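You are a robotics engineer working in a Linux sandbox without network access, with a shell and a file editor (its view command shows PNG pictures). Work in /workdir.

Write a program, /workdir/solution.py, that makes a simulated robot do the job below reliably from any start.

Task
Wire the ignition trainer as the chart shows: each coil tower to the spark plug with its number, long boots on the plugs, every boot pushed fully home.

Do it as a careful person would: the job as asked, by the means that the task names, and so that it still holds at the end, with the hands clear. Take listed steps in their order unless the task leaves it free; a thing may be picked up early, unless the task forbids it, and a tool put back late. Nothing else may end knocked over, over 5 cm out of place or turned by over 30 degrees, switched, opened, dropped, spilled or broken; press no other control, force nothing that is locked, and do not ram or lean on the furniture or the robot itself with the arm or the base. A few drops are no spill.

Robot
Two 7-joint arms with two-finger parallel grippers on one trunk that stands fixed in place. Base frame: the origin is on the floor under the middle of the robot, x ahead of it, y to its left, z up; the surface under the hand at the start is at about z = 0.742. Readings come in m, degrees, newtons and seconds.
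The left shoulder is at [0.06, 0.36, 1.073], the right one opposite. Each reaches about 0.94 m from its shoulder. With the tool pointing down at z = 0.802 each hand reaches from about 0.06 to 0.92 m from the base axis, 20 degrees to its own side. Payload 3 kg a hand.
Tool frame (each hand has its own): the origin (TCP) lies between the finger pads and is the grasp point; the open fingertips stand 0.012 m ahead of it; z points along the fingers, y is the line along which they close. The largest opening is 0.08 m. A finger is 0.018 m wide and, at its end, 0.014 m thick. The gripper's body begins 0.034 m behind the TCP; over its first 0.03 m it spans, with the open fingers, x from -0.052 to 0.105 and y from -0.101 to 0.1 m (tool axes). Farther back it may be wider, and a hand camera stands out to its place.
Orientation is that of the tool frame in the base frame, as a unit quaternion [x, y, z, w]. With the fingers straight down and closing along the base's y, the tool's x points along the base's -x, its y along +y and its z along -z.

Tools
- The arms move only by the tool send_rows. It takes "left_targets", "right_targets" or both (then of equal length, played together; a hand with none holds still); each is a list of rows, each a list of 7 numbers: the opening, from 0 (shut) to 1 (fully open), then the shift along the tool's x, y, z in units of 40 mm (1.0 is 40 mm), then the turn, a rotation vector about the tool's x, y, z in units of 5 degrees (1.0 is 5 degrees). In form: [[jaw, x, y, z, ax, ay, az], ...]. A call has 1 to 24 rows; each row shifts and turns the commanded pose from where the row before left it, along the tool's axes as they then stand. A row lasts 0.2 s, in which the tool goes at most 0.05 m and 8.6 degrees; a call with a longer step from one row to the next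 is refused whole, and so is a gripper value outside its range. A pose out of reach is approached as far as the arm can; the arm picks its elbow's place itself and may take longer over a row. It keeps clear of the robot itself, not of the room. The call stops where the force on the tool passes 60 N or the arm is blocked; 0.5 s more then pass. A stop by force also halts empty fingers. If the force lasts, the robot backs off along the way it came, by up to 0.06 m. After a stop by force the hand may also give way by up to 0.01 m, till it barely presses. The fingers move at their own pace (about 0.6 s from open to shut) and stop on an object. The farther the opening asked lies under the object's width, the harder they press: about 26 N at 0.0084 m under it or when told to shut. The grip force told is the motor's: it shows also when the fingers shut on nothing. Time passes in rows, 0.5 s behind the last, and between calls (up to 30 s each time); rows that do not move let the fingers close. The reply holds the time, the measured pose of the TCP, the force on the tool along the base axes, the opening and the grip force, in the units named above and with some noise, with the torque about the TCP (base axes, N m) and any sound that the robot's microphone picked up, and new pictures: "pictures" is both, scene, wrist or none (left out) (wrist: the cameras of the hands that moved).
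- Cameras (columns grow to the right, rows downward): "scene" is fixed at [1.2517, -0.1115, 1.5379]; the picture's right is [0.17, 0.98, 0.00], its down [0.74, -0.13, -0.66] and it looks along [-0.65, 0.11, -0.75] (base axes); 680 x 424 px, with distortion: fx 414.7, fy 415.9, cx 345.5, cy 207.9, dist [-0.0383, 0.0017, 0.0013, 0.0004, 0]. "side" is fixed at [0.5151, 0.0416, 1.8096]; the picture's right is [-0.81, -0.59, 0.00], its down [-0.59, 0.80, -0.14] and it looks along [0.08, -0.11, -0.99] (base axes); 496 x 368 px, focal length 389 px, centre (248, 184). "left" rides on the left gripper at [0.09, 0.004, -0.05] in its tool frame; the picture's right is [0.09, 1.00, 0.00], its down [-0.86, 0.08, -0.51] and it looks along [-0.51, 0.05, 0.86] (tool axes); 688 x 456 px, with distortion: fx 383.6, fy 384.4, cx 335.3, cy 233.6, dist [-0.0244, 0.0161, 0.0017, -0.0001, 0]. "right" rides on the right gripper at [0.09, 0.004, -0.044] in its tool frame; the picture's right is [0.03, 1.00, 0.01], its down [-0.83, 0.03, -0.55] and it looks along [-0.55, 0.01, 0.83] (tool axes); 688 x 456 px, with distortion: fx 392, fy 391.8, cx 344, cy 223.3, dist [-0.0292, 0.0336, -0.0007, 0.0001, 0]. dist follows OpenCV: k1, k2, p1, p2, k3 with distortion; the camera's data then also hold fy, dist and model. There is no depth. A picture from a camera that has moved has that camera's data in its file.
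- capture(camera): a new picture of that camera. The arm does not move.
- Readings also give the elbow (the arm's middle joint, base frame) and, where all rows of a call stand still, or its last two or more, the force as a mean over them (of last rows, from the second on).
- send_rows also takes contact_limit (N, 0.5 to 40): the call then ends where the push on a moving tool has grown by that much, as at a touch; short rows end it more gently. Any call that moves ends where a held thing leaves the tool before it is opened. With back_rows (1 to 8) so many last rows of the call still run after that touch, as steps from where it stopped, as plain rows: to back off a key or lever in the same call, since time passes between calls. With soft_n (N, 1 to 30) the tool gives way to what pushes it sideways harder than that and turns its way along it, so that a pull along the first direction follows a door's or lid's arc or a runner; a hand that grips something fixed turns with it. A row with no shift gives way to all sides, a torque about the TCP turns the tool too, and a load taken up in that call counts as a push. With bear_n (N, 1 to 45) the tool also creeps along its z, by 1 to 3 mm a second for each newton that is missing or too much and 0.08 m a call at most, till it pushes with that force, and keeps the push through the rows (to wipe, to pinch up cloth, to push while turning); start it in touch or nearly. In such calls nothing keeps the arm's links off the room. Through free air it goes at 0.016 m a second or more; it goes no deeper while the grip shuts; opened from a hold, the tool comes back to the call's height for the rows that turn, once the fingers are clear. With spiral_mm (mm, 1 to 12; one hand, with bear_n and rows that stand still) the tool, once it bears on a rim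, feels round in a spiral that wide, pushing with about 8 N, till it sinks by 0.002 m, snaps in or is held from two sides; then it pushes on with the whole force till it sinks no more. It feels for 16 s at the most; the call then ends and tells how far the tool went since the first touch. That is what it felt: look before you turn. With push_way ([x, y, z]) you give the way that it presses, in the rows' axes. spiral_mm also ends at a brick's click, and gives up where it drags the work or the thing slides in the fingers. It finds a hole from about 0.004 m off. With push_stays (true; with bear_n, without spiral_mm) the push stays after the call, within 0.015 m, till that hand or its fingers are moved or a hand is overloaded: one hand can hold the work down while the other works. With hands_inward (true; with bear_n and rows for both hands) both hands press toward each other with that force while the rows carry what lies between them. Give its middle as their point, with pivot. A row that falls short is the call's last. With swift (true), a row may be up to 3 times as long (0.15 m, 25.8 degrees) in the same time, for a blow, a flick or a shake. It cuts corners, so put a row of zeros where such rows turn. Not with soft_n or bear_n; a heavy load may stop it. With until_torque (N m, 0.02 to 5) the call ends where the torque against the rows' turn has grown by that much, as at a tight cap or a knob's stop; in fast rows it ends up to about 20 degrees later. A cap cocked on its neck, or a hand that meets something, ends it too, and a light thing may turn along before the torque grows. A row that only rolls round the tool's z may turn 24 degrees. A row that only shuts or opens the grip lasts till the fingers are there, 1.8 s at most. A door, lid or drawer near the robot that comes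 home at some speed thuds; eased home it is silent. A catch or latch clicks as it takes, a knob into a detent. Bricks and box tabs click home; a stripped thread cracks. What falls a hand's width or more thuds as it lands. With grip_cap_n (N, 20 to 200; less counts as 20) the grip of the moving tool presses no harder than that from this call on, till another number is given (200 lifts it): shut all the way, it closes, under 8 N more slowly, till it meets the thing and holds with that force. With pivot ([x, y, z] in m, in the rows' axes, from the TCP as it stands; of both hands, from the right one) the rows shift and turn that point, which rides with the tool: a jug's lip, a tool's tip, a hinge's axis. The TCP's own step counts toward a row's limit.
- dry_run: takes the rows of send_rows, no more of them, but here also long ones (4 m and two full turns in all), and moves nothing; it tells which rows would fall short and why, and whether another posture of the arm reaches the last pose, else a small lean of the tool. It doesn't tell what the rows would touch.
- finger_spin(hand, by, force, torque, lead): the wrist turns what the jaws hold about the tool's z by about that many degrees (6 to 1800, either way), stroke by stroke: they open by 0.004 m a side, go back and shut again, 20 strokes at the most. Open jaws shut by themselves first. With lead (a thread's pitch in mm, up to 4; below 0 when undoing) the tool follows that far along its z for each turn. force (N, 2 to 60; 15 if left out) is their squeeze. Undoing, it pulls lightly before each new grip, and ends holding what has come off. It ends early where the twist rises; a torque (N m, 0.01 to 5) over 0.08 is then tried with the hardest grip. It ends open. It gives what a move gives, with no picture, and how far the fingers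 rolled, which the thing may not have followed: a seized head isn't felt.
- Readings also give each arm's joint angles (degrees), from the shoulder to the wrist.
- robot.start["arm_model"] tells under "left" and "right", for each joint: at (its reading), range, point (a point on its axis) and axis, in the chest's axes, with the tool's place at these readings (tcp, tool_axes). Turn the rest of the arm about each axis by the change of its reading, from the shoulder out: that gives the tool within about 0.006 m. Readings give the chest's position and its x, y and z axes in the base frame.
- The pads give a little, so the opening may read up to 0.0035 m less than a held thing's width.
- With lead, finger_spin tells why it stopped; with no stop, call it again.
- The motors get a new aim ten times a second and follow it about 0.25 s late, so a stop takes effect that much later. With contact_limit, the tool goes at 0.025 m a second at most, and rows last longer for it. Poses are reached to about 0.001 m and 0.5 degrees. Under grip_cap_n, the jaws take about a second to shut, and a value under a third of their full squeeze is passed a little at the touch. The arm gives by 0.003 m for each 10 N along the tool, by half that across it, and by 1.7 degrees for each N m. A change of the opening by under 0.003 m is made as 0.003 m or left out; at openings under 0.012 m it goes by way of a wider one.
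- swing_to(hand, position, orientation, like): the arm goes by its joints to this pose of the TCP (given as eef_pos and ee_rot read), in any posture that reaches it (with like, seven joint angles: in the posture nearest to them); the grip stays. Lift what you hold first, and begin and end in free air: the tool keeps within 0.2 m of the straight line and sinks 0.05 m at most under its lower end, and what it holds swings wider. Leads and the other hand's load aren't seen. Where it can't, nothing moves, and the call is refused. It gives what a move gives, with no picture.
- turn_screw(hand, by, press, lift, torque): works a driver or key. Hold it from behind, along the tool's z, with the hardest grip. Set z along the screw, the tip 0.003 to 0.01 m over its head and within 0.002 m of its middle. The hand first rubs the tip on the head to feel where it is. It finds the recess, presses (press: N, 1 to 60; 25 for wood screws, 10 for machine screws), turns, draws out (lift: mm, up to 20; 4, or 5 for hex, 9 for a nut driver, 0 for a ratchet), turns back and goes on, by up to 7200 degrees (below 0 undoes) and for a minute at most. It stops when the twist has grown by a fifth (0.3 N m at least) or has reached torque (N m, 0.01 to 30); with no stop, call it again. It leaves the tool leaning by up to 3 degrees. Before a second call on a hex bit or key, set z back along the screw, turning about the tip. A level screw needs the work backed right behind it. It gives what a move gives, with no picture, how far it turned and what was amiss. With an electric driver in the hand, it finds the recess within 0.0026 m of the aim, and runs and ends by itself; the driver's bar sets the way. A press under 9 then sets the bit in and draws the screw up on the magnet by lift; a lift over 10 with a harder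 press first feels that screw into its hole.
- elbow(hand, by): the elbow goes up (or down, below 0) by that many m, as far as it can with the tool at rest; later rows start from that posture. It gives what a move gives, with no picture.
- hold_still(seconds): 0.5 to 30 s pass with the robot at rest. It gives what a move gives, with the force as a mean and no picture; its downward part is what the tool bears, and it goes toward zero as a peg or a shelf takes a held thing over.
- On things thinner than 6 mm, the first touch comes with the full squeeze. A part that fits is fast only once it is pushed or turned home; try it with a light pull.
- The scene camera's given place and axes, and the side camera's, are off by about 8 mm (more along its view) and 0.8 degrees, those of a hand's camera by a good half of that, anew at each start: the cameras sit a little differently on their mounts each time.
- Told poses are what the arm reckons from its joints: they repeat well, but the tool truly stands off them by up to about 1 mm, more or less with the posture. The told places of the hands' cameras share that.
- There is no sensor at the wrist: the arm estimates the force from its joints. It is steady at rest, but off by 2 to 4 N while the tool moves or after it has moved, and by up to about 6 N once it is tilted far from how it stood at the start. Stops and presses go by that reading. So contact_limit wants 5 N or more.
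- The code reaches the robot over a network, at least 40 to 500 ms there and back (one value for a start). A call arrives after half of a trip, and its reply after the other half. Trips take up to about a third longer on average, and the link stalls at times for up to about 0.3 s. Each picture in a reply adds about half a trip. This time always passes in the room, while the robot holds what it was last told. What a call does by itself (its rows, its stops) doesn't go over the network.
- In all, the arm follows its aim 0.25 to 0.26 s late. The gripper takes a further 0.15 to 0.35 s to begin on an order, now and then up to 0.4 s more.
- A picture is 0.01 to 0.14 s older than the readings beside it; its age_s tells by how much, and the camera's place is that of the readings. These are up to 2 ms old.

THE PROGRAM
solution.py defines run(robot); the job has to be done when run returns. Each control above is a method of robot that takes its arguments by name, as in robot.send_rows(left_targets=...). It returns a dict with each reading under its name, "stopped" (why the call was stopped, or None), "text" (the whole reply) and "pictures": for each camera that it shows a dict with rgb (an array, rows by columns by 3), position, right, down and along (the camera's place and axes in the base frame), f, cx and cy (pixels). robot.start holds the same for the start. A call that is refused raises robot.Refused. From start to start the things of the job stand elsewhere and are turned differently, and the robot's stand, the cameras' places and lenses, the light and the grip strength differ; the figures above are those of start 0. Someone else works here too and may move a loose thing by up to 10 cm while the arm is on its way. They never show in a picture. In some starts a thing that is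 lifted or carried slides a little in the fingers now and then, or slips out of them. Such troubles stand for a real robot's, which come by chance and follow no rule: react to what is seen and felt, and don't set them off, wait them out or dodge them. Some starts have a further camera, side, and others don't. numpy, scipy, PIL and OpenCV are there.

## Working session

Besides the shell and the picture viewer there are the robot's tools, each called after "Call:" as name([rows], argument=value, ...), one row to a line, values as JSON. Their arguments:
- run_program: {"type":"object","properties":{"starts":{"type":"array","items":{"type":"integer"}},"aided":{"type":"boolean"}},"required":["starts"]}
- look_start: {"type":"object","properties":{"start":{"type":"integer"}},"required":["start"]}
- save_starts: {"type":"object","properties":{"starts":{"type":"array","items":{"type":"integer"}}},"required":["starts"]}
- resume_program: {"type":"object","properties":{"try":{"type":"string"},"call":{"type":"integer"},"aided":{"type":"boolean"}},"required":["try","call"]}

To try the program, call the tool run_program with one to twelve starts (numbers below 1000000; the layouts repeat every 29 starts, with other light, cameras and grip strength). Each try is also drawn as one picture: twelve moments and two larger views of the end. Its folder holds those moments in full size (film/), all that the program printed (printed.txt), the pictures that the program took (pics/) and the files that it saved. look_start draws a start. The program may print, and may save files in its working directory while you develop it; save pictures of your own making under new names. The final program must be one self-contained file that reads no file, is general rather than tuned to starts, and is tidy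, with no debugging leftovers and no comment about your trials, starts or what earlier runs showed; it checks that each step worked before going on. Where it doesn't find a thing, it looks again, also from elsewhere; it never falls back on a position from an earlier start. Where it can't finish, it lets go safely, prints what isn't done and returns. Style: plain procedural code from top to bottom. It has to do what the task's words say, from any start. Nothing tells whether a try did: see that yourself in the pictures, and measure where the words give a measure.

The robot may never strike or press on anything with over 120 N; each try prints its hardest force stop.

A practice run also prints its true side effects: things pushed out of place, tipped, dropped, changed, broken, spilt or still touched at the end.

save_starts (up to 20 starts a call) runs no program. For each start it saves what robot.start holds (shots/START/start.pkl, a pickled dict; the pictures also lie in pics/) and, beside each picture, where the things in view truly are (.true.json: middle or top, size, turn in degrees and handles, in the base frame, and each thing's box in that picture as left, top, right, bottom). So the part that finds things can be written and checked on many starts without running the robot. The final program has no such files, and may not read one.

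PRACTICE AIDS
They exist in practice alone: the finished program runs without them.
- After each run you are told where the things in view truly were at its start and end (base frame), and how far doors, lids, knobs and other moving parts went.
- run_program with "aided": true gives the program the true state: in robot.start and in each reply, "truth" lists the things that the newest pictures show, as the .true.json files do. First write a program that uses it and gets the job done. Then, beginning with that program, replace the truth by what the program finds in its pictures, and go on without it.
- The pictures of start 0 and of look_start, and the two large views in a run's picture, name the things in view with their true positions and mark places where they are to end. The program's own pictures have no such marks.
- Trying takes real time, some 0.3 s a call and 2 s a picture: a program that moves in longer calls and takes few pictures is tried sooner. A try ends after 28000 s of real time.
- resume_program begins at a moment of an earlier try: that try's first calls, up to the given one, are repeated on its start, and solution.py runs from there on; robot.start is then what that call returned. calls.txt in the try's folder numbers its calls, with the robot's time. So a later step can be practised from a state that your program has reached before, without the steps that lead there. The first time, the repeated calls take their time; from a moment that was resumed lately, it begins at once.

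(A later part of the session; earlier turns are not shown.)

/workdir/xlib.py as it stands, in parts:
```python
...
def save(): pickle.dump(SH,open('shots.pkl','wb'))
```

View /tmp/last037_0.png

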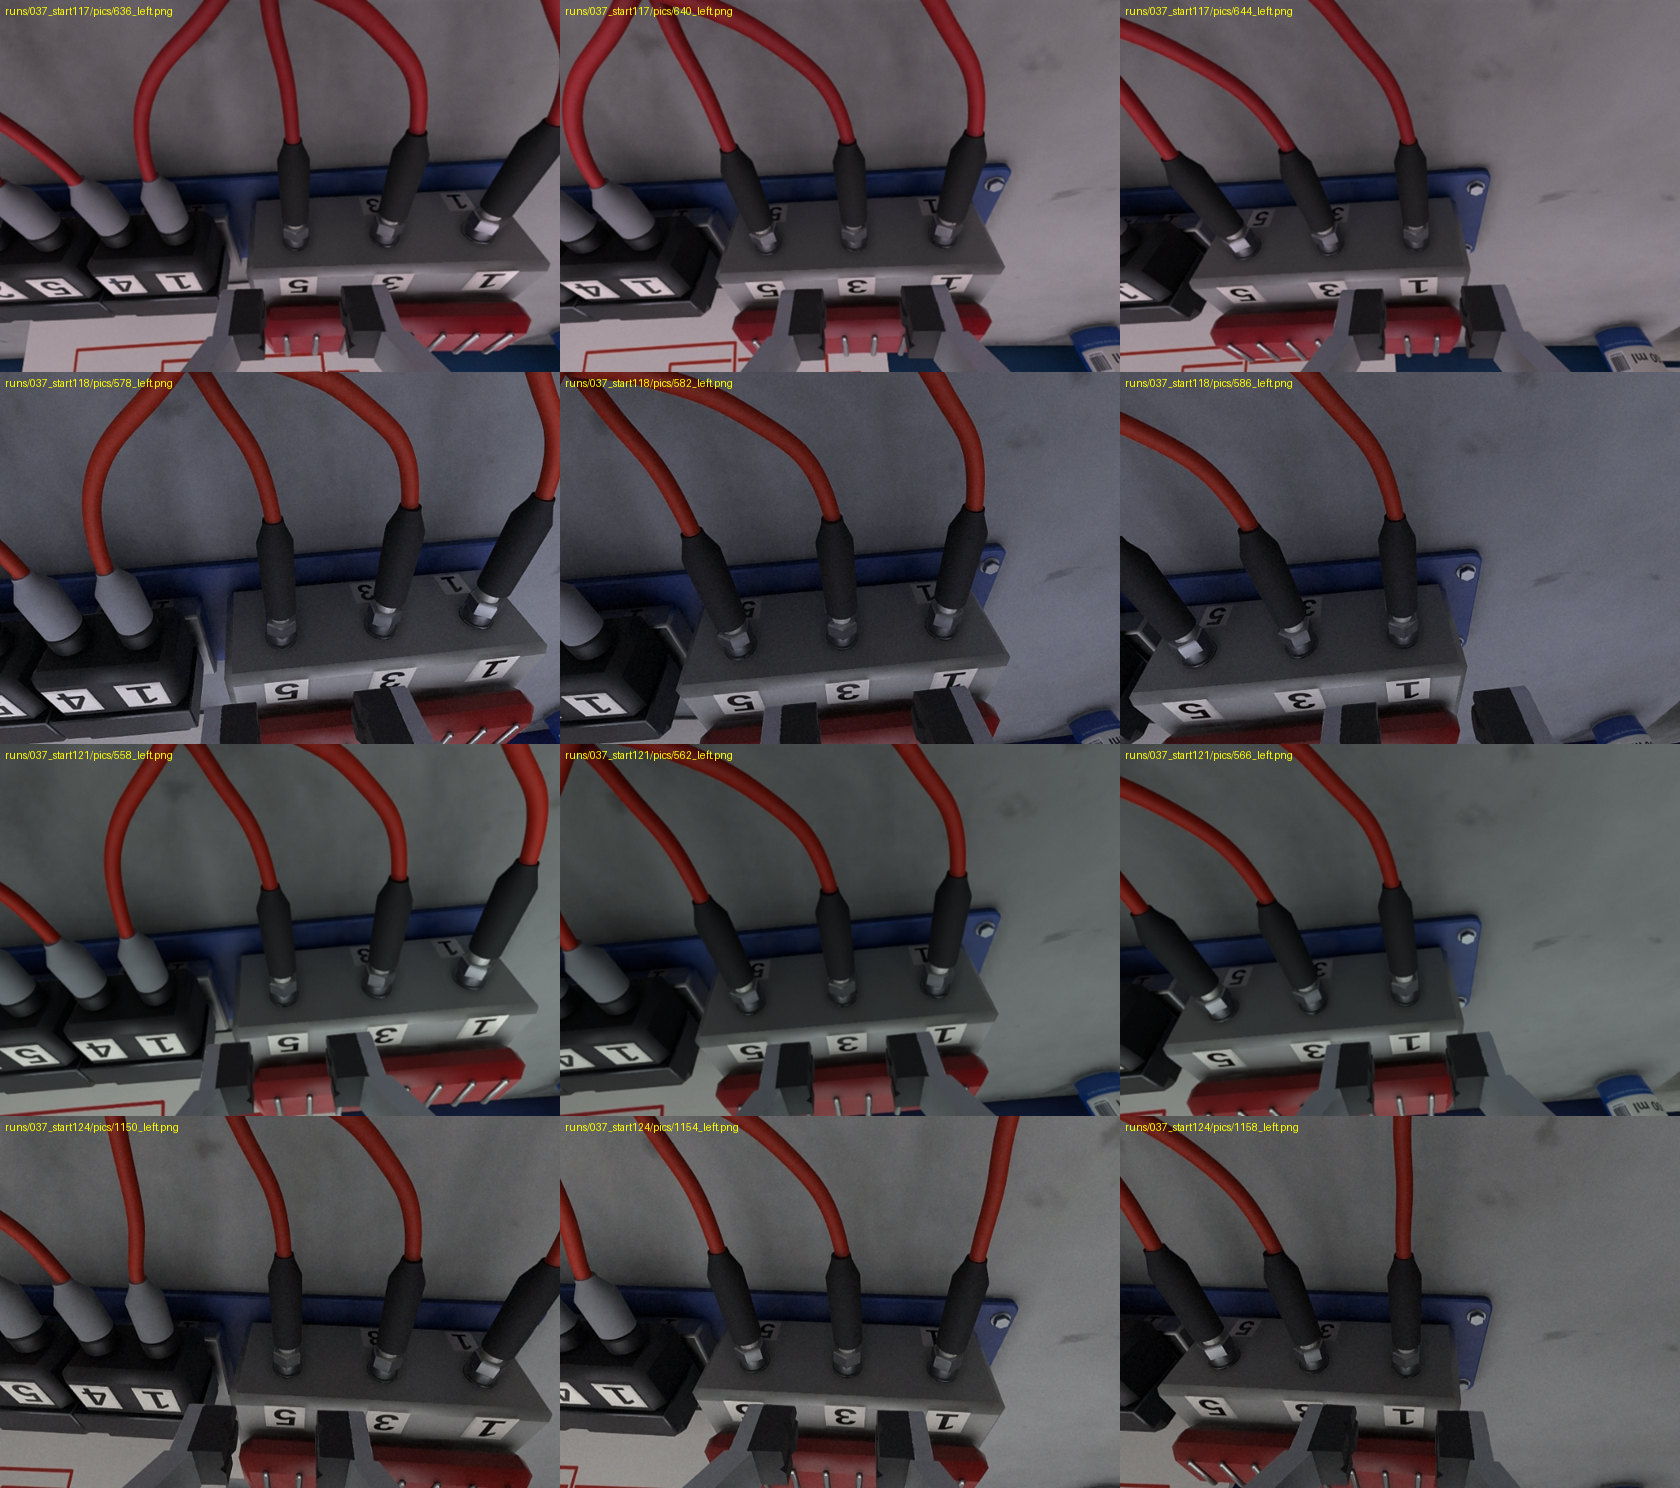

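View /tmp/last037_1.png

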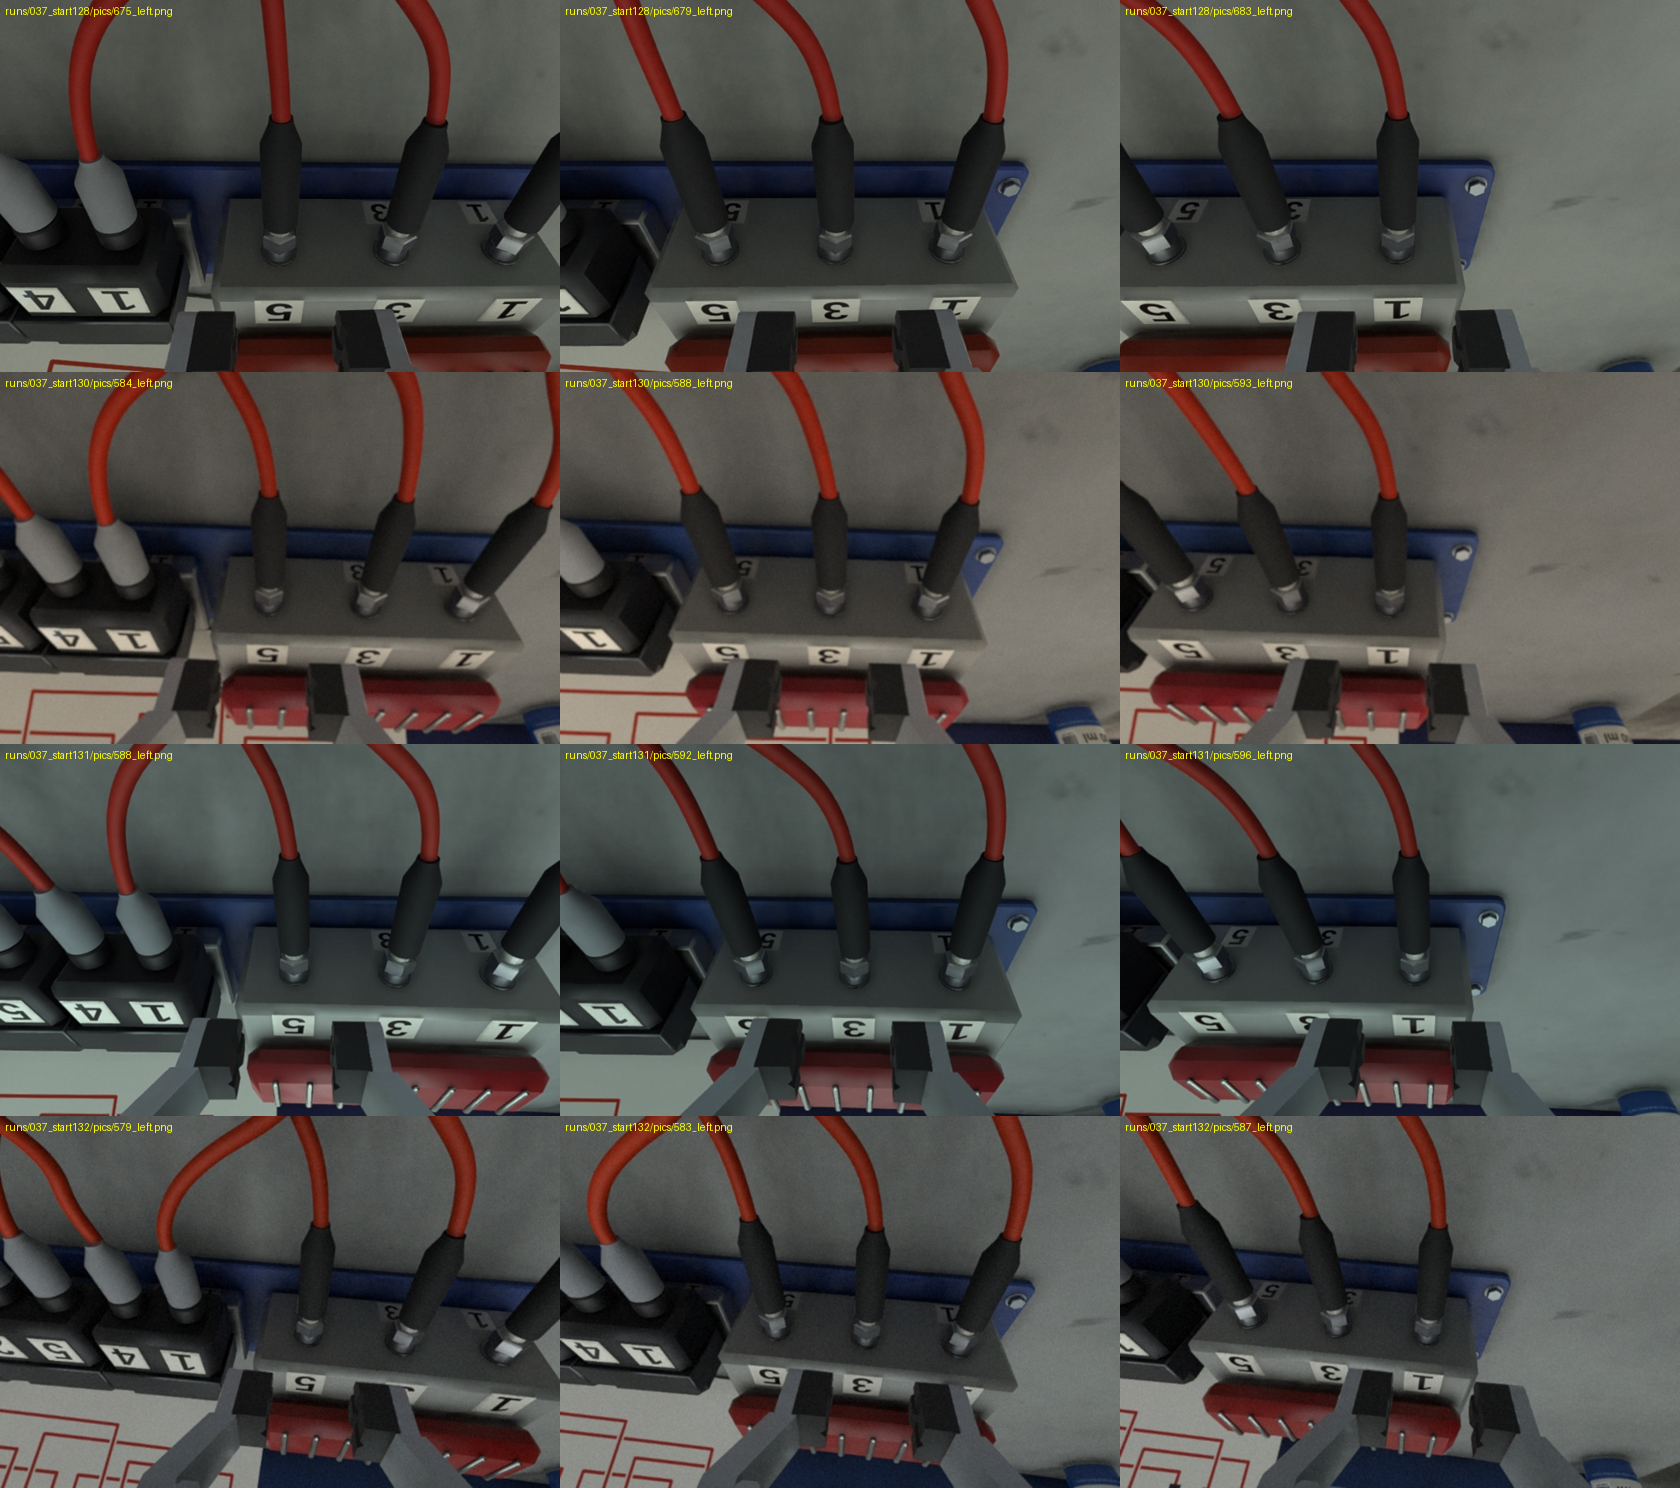

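View /tmp/last037_2.png

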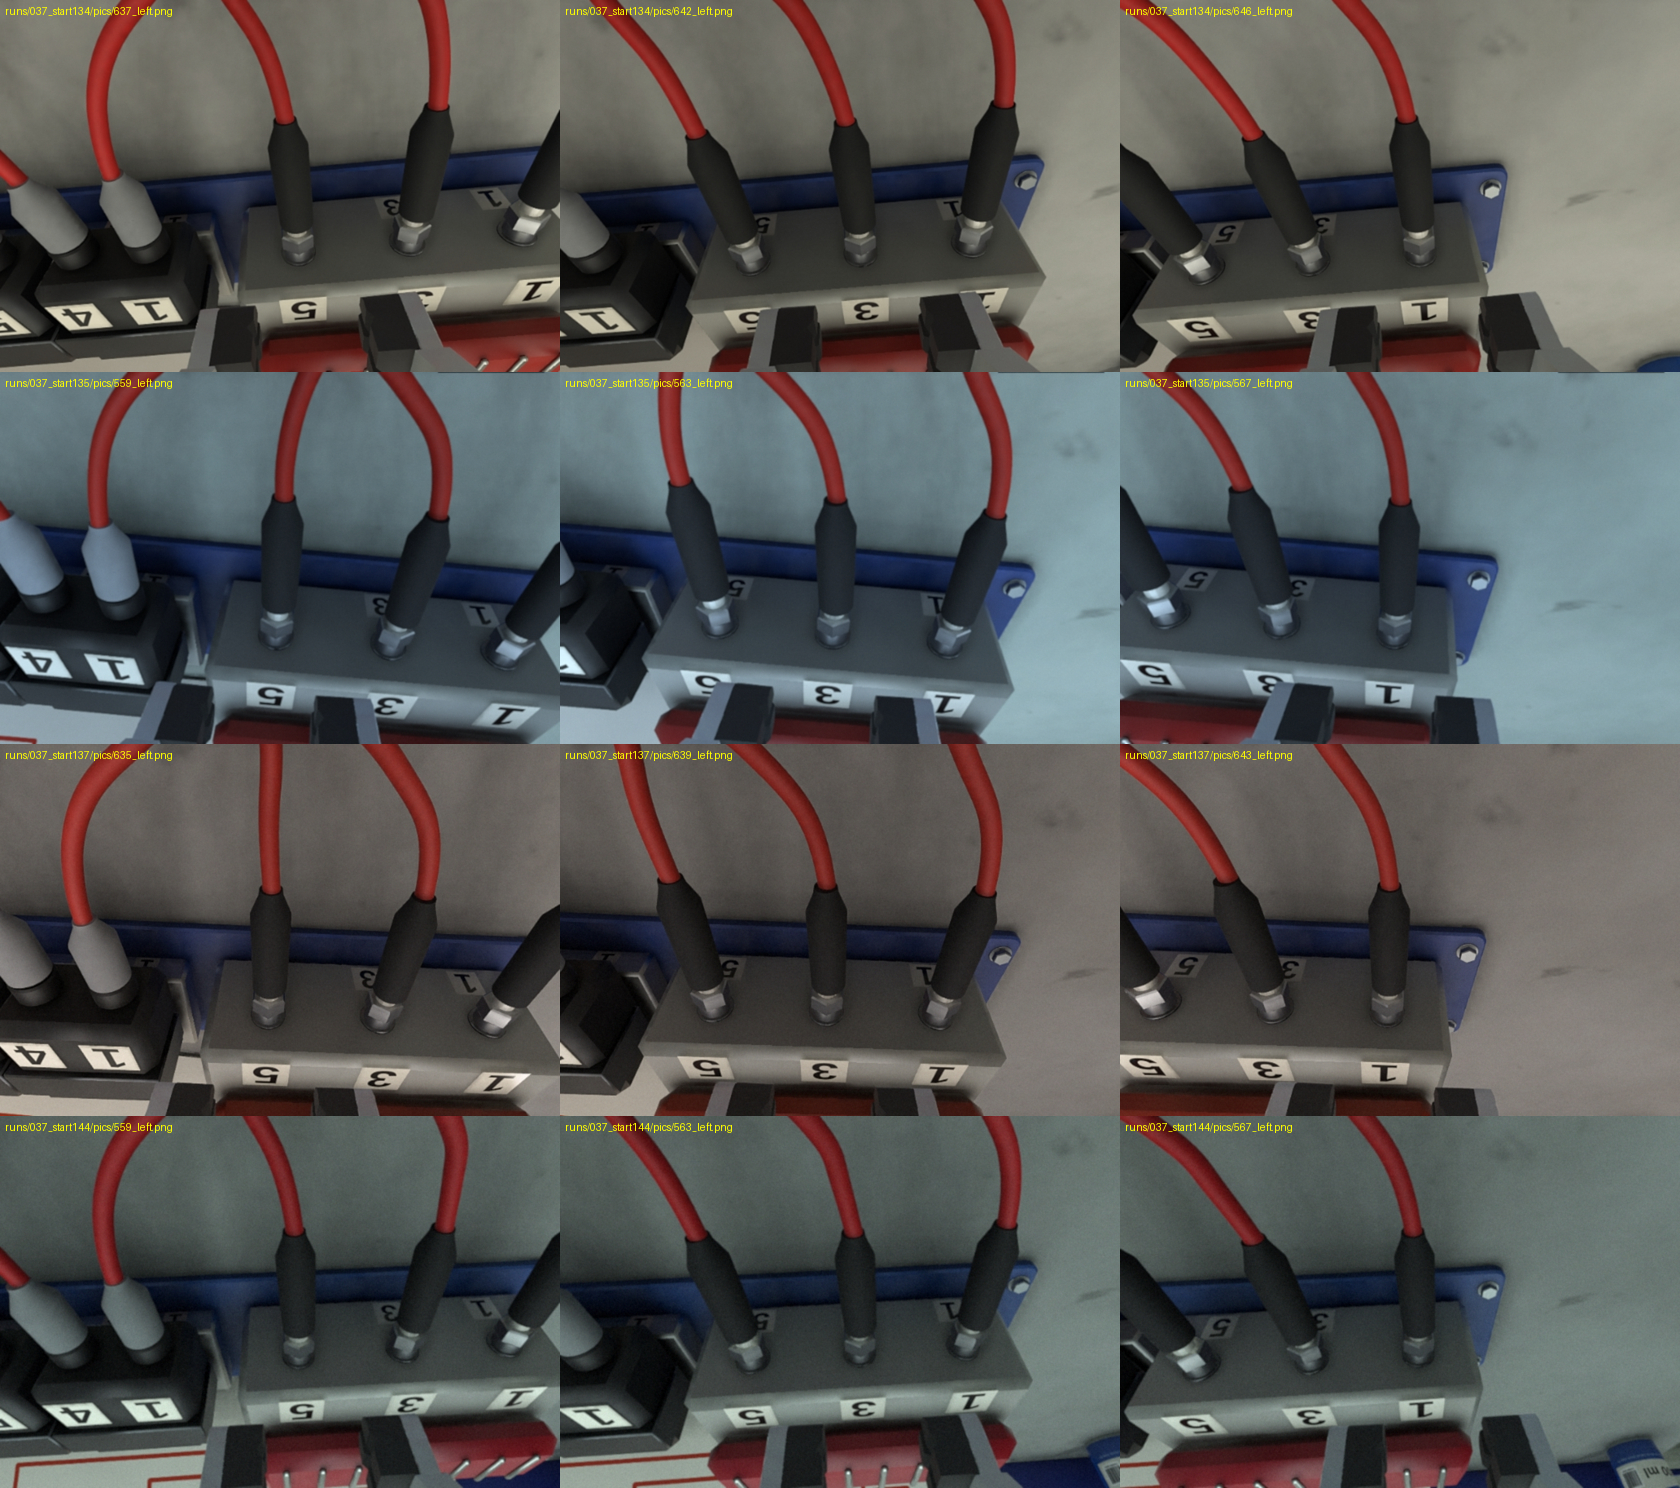

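```bash
cd /workdir && python3 -c "
from PIL import Image, ImageDraw
import glob,os
ds=sorted(glob.glob('runs/037_*'))
for k in range(2):
    M=Image.new('RGB',(480*4,318*3))
    for r,d in enumerate(ds[k*6:k*6+6]):
        fs=sorted(glob.glob(d+'/pics/*.png'),key=lambda f:int(os.path.basename(f).split('_')[0]))
        for c,f in enumerate([fs[-11],fs[-7]]):
            im=Image.open(f).convert('RGB').resize((480,318))
            ImageDraw.Draw(im).text((5,5),f,fill=(255,255,0)); M.paste(im,(((r%2)*2+c)*480,(r//2)*318))
    M.save(f'/tmp/rest037_{k}.png')
"
```

```text
(no output)
```

View /tmp/rest037_0.png

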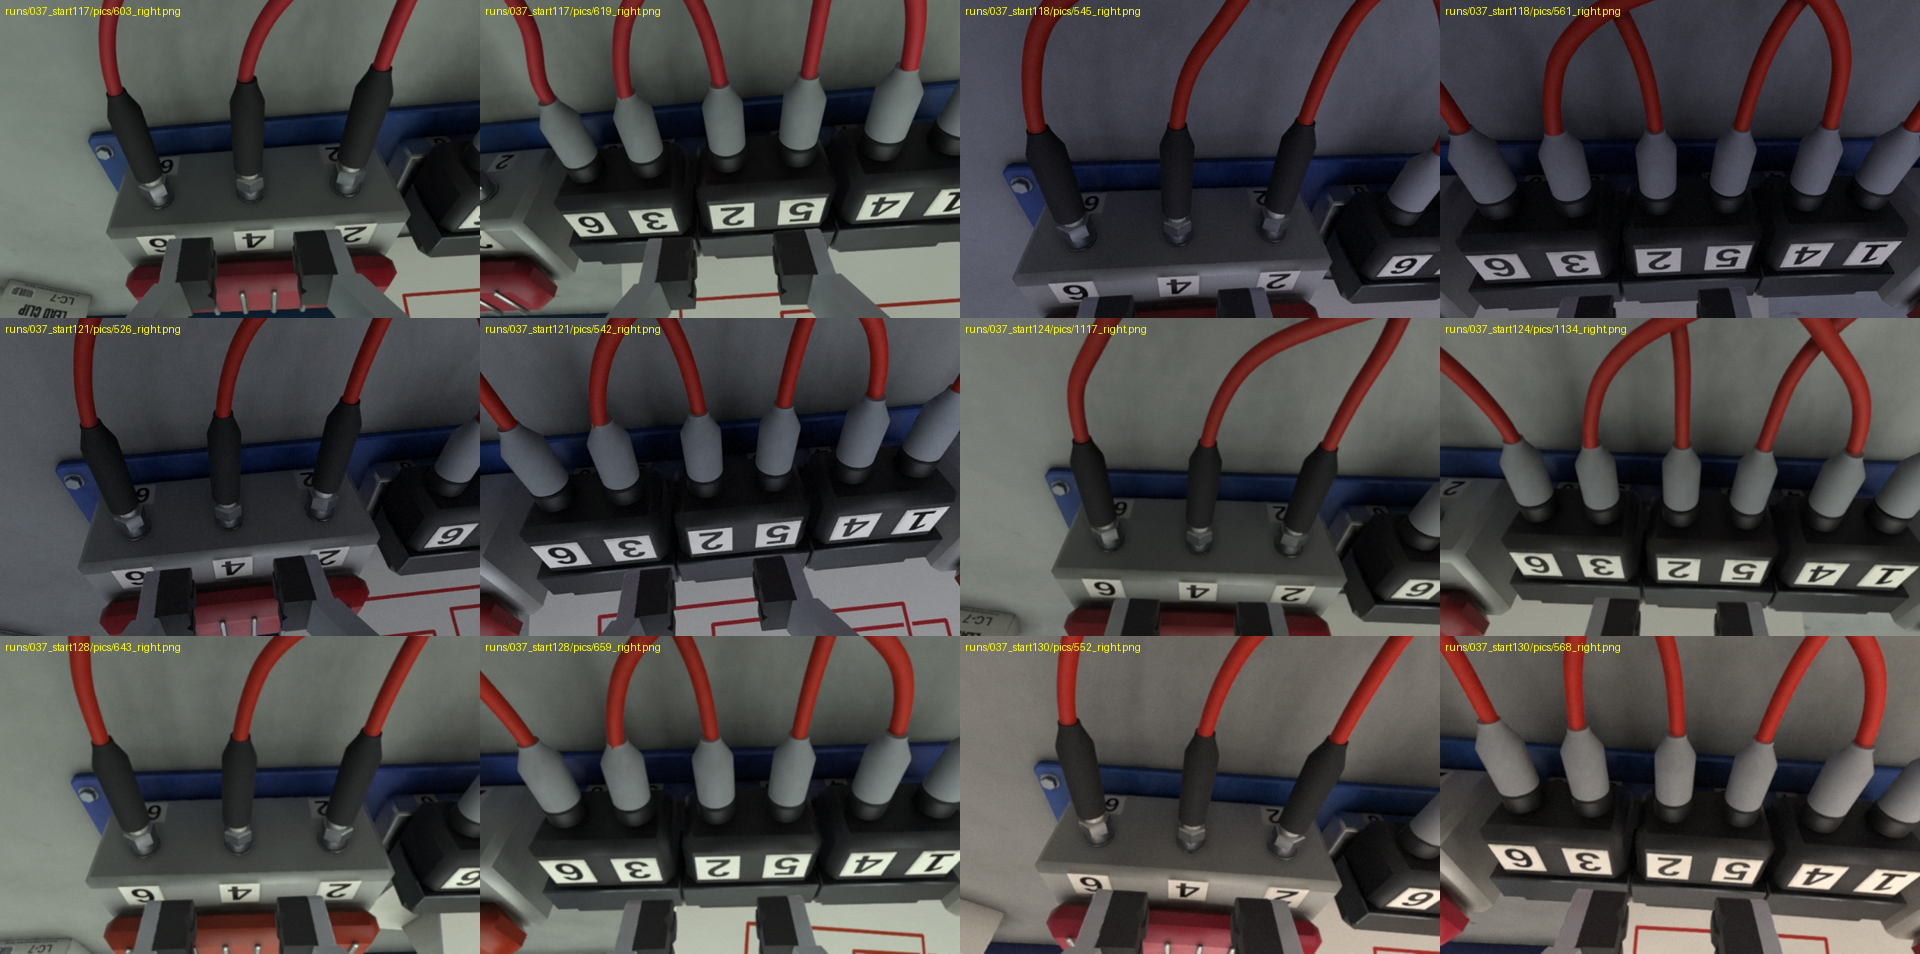

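View /tmp/rest037_1.png

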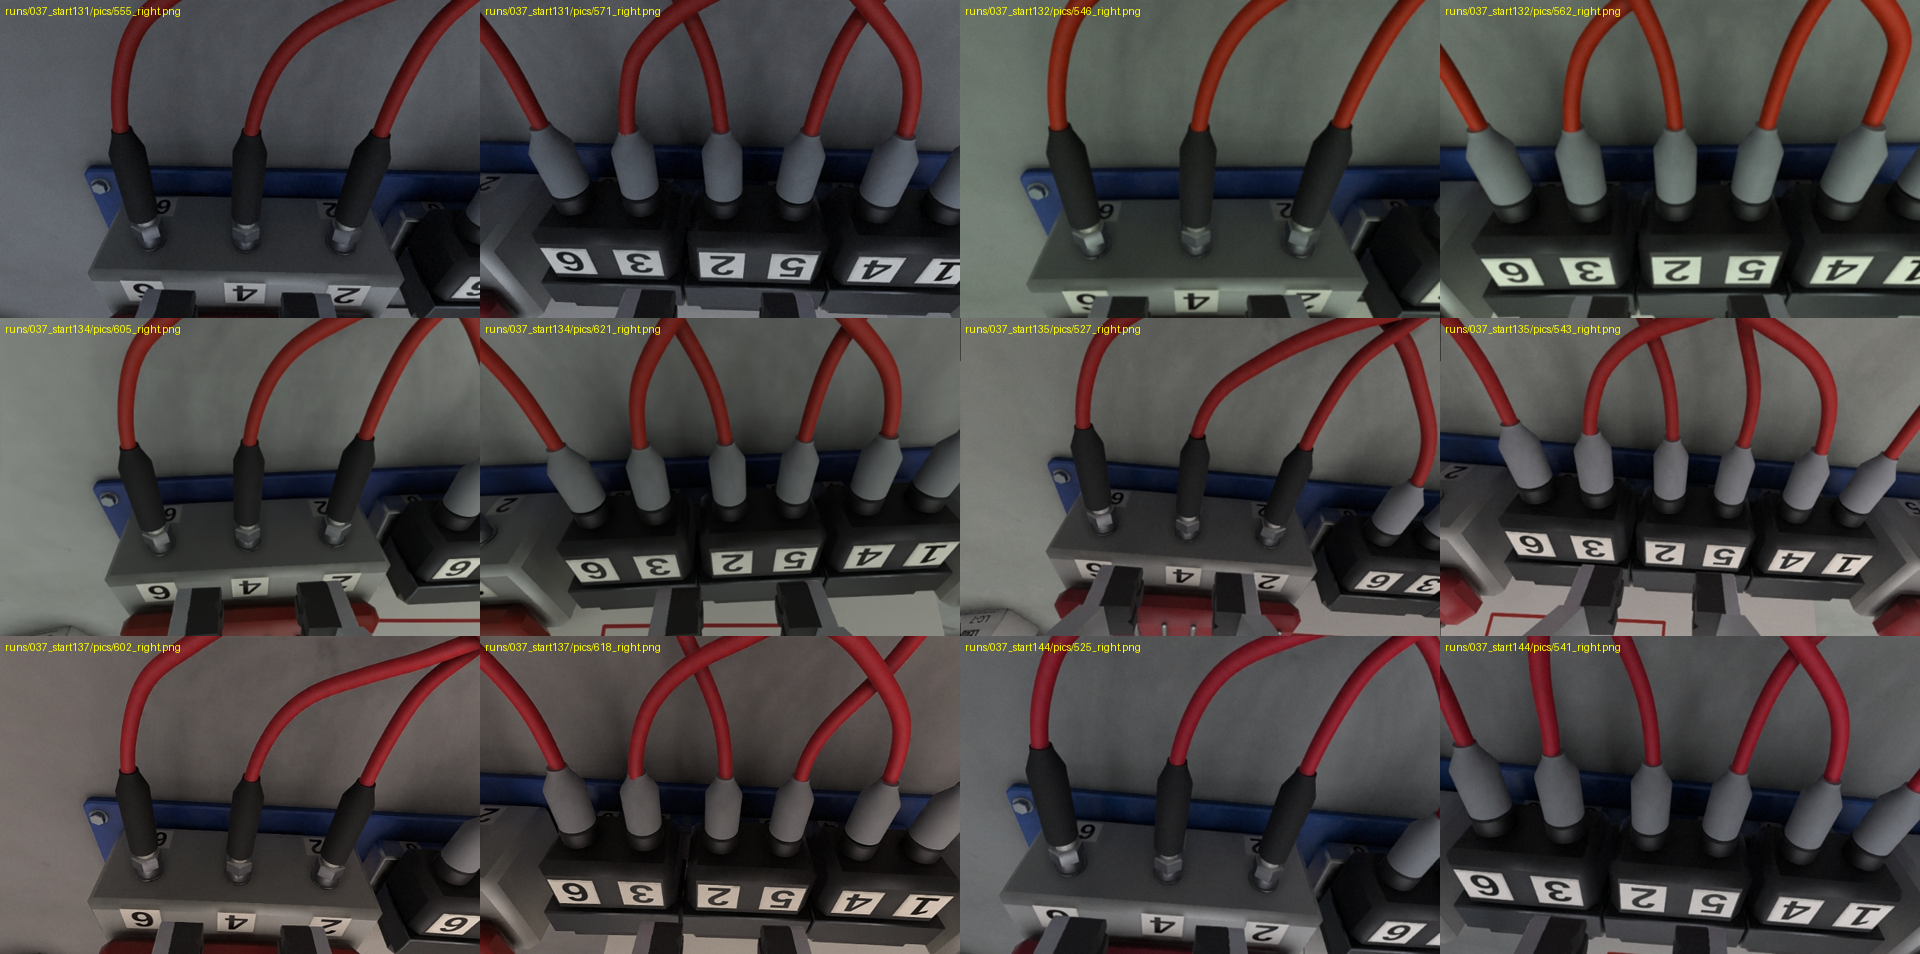

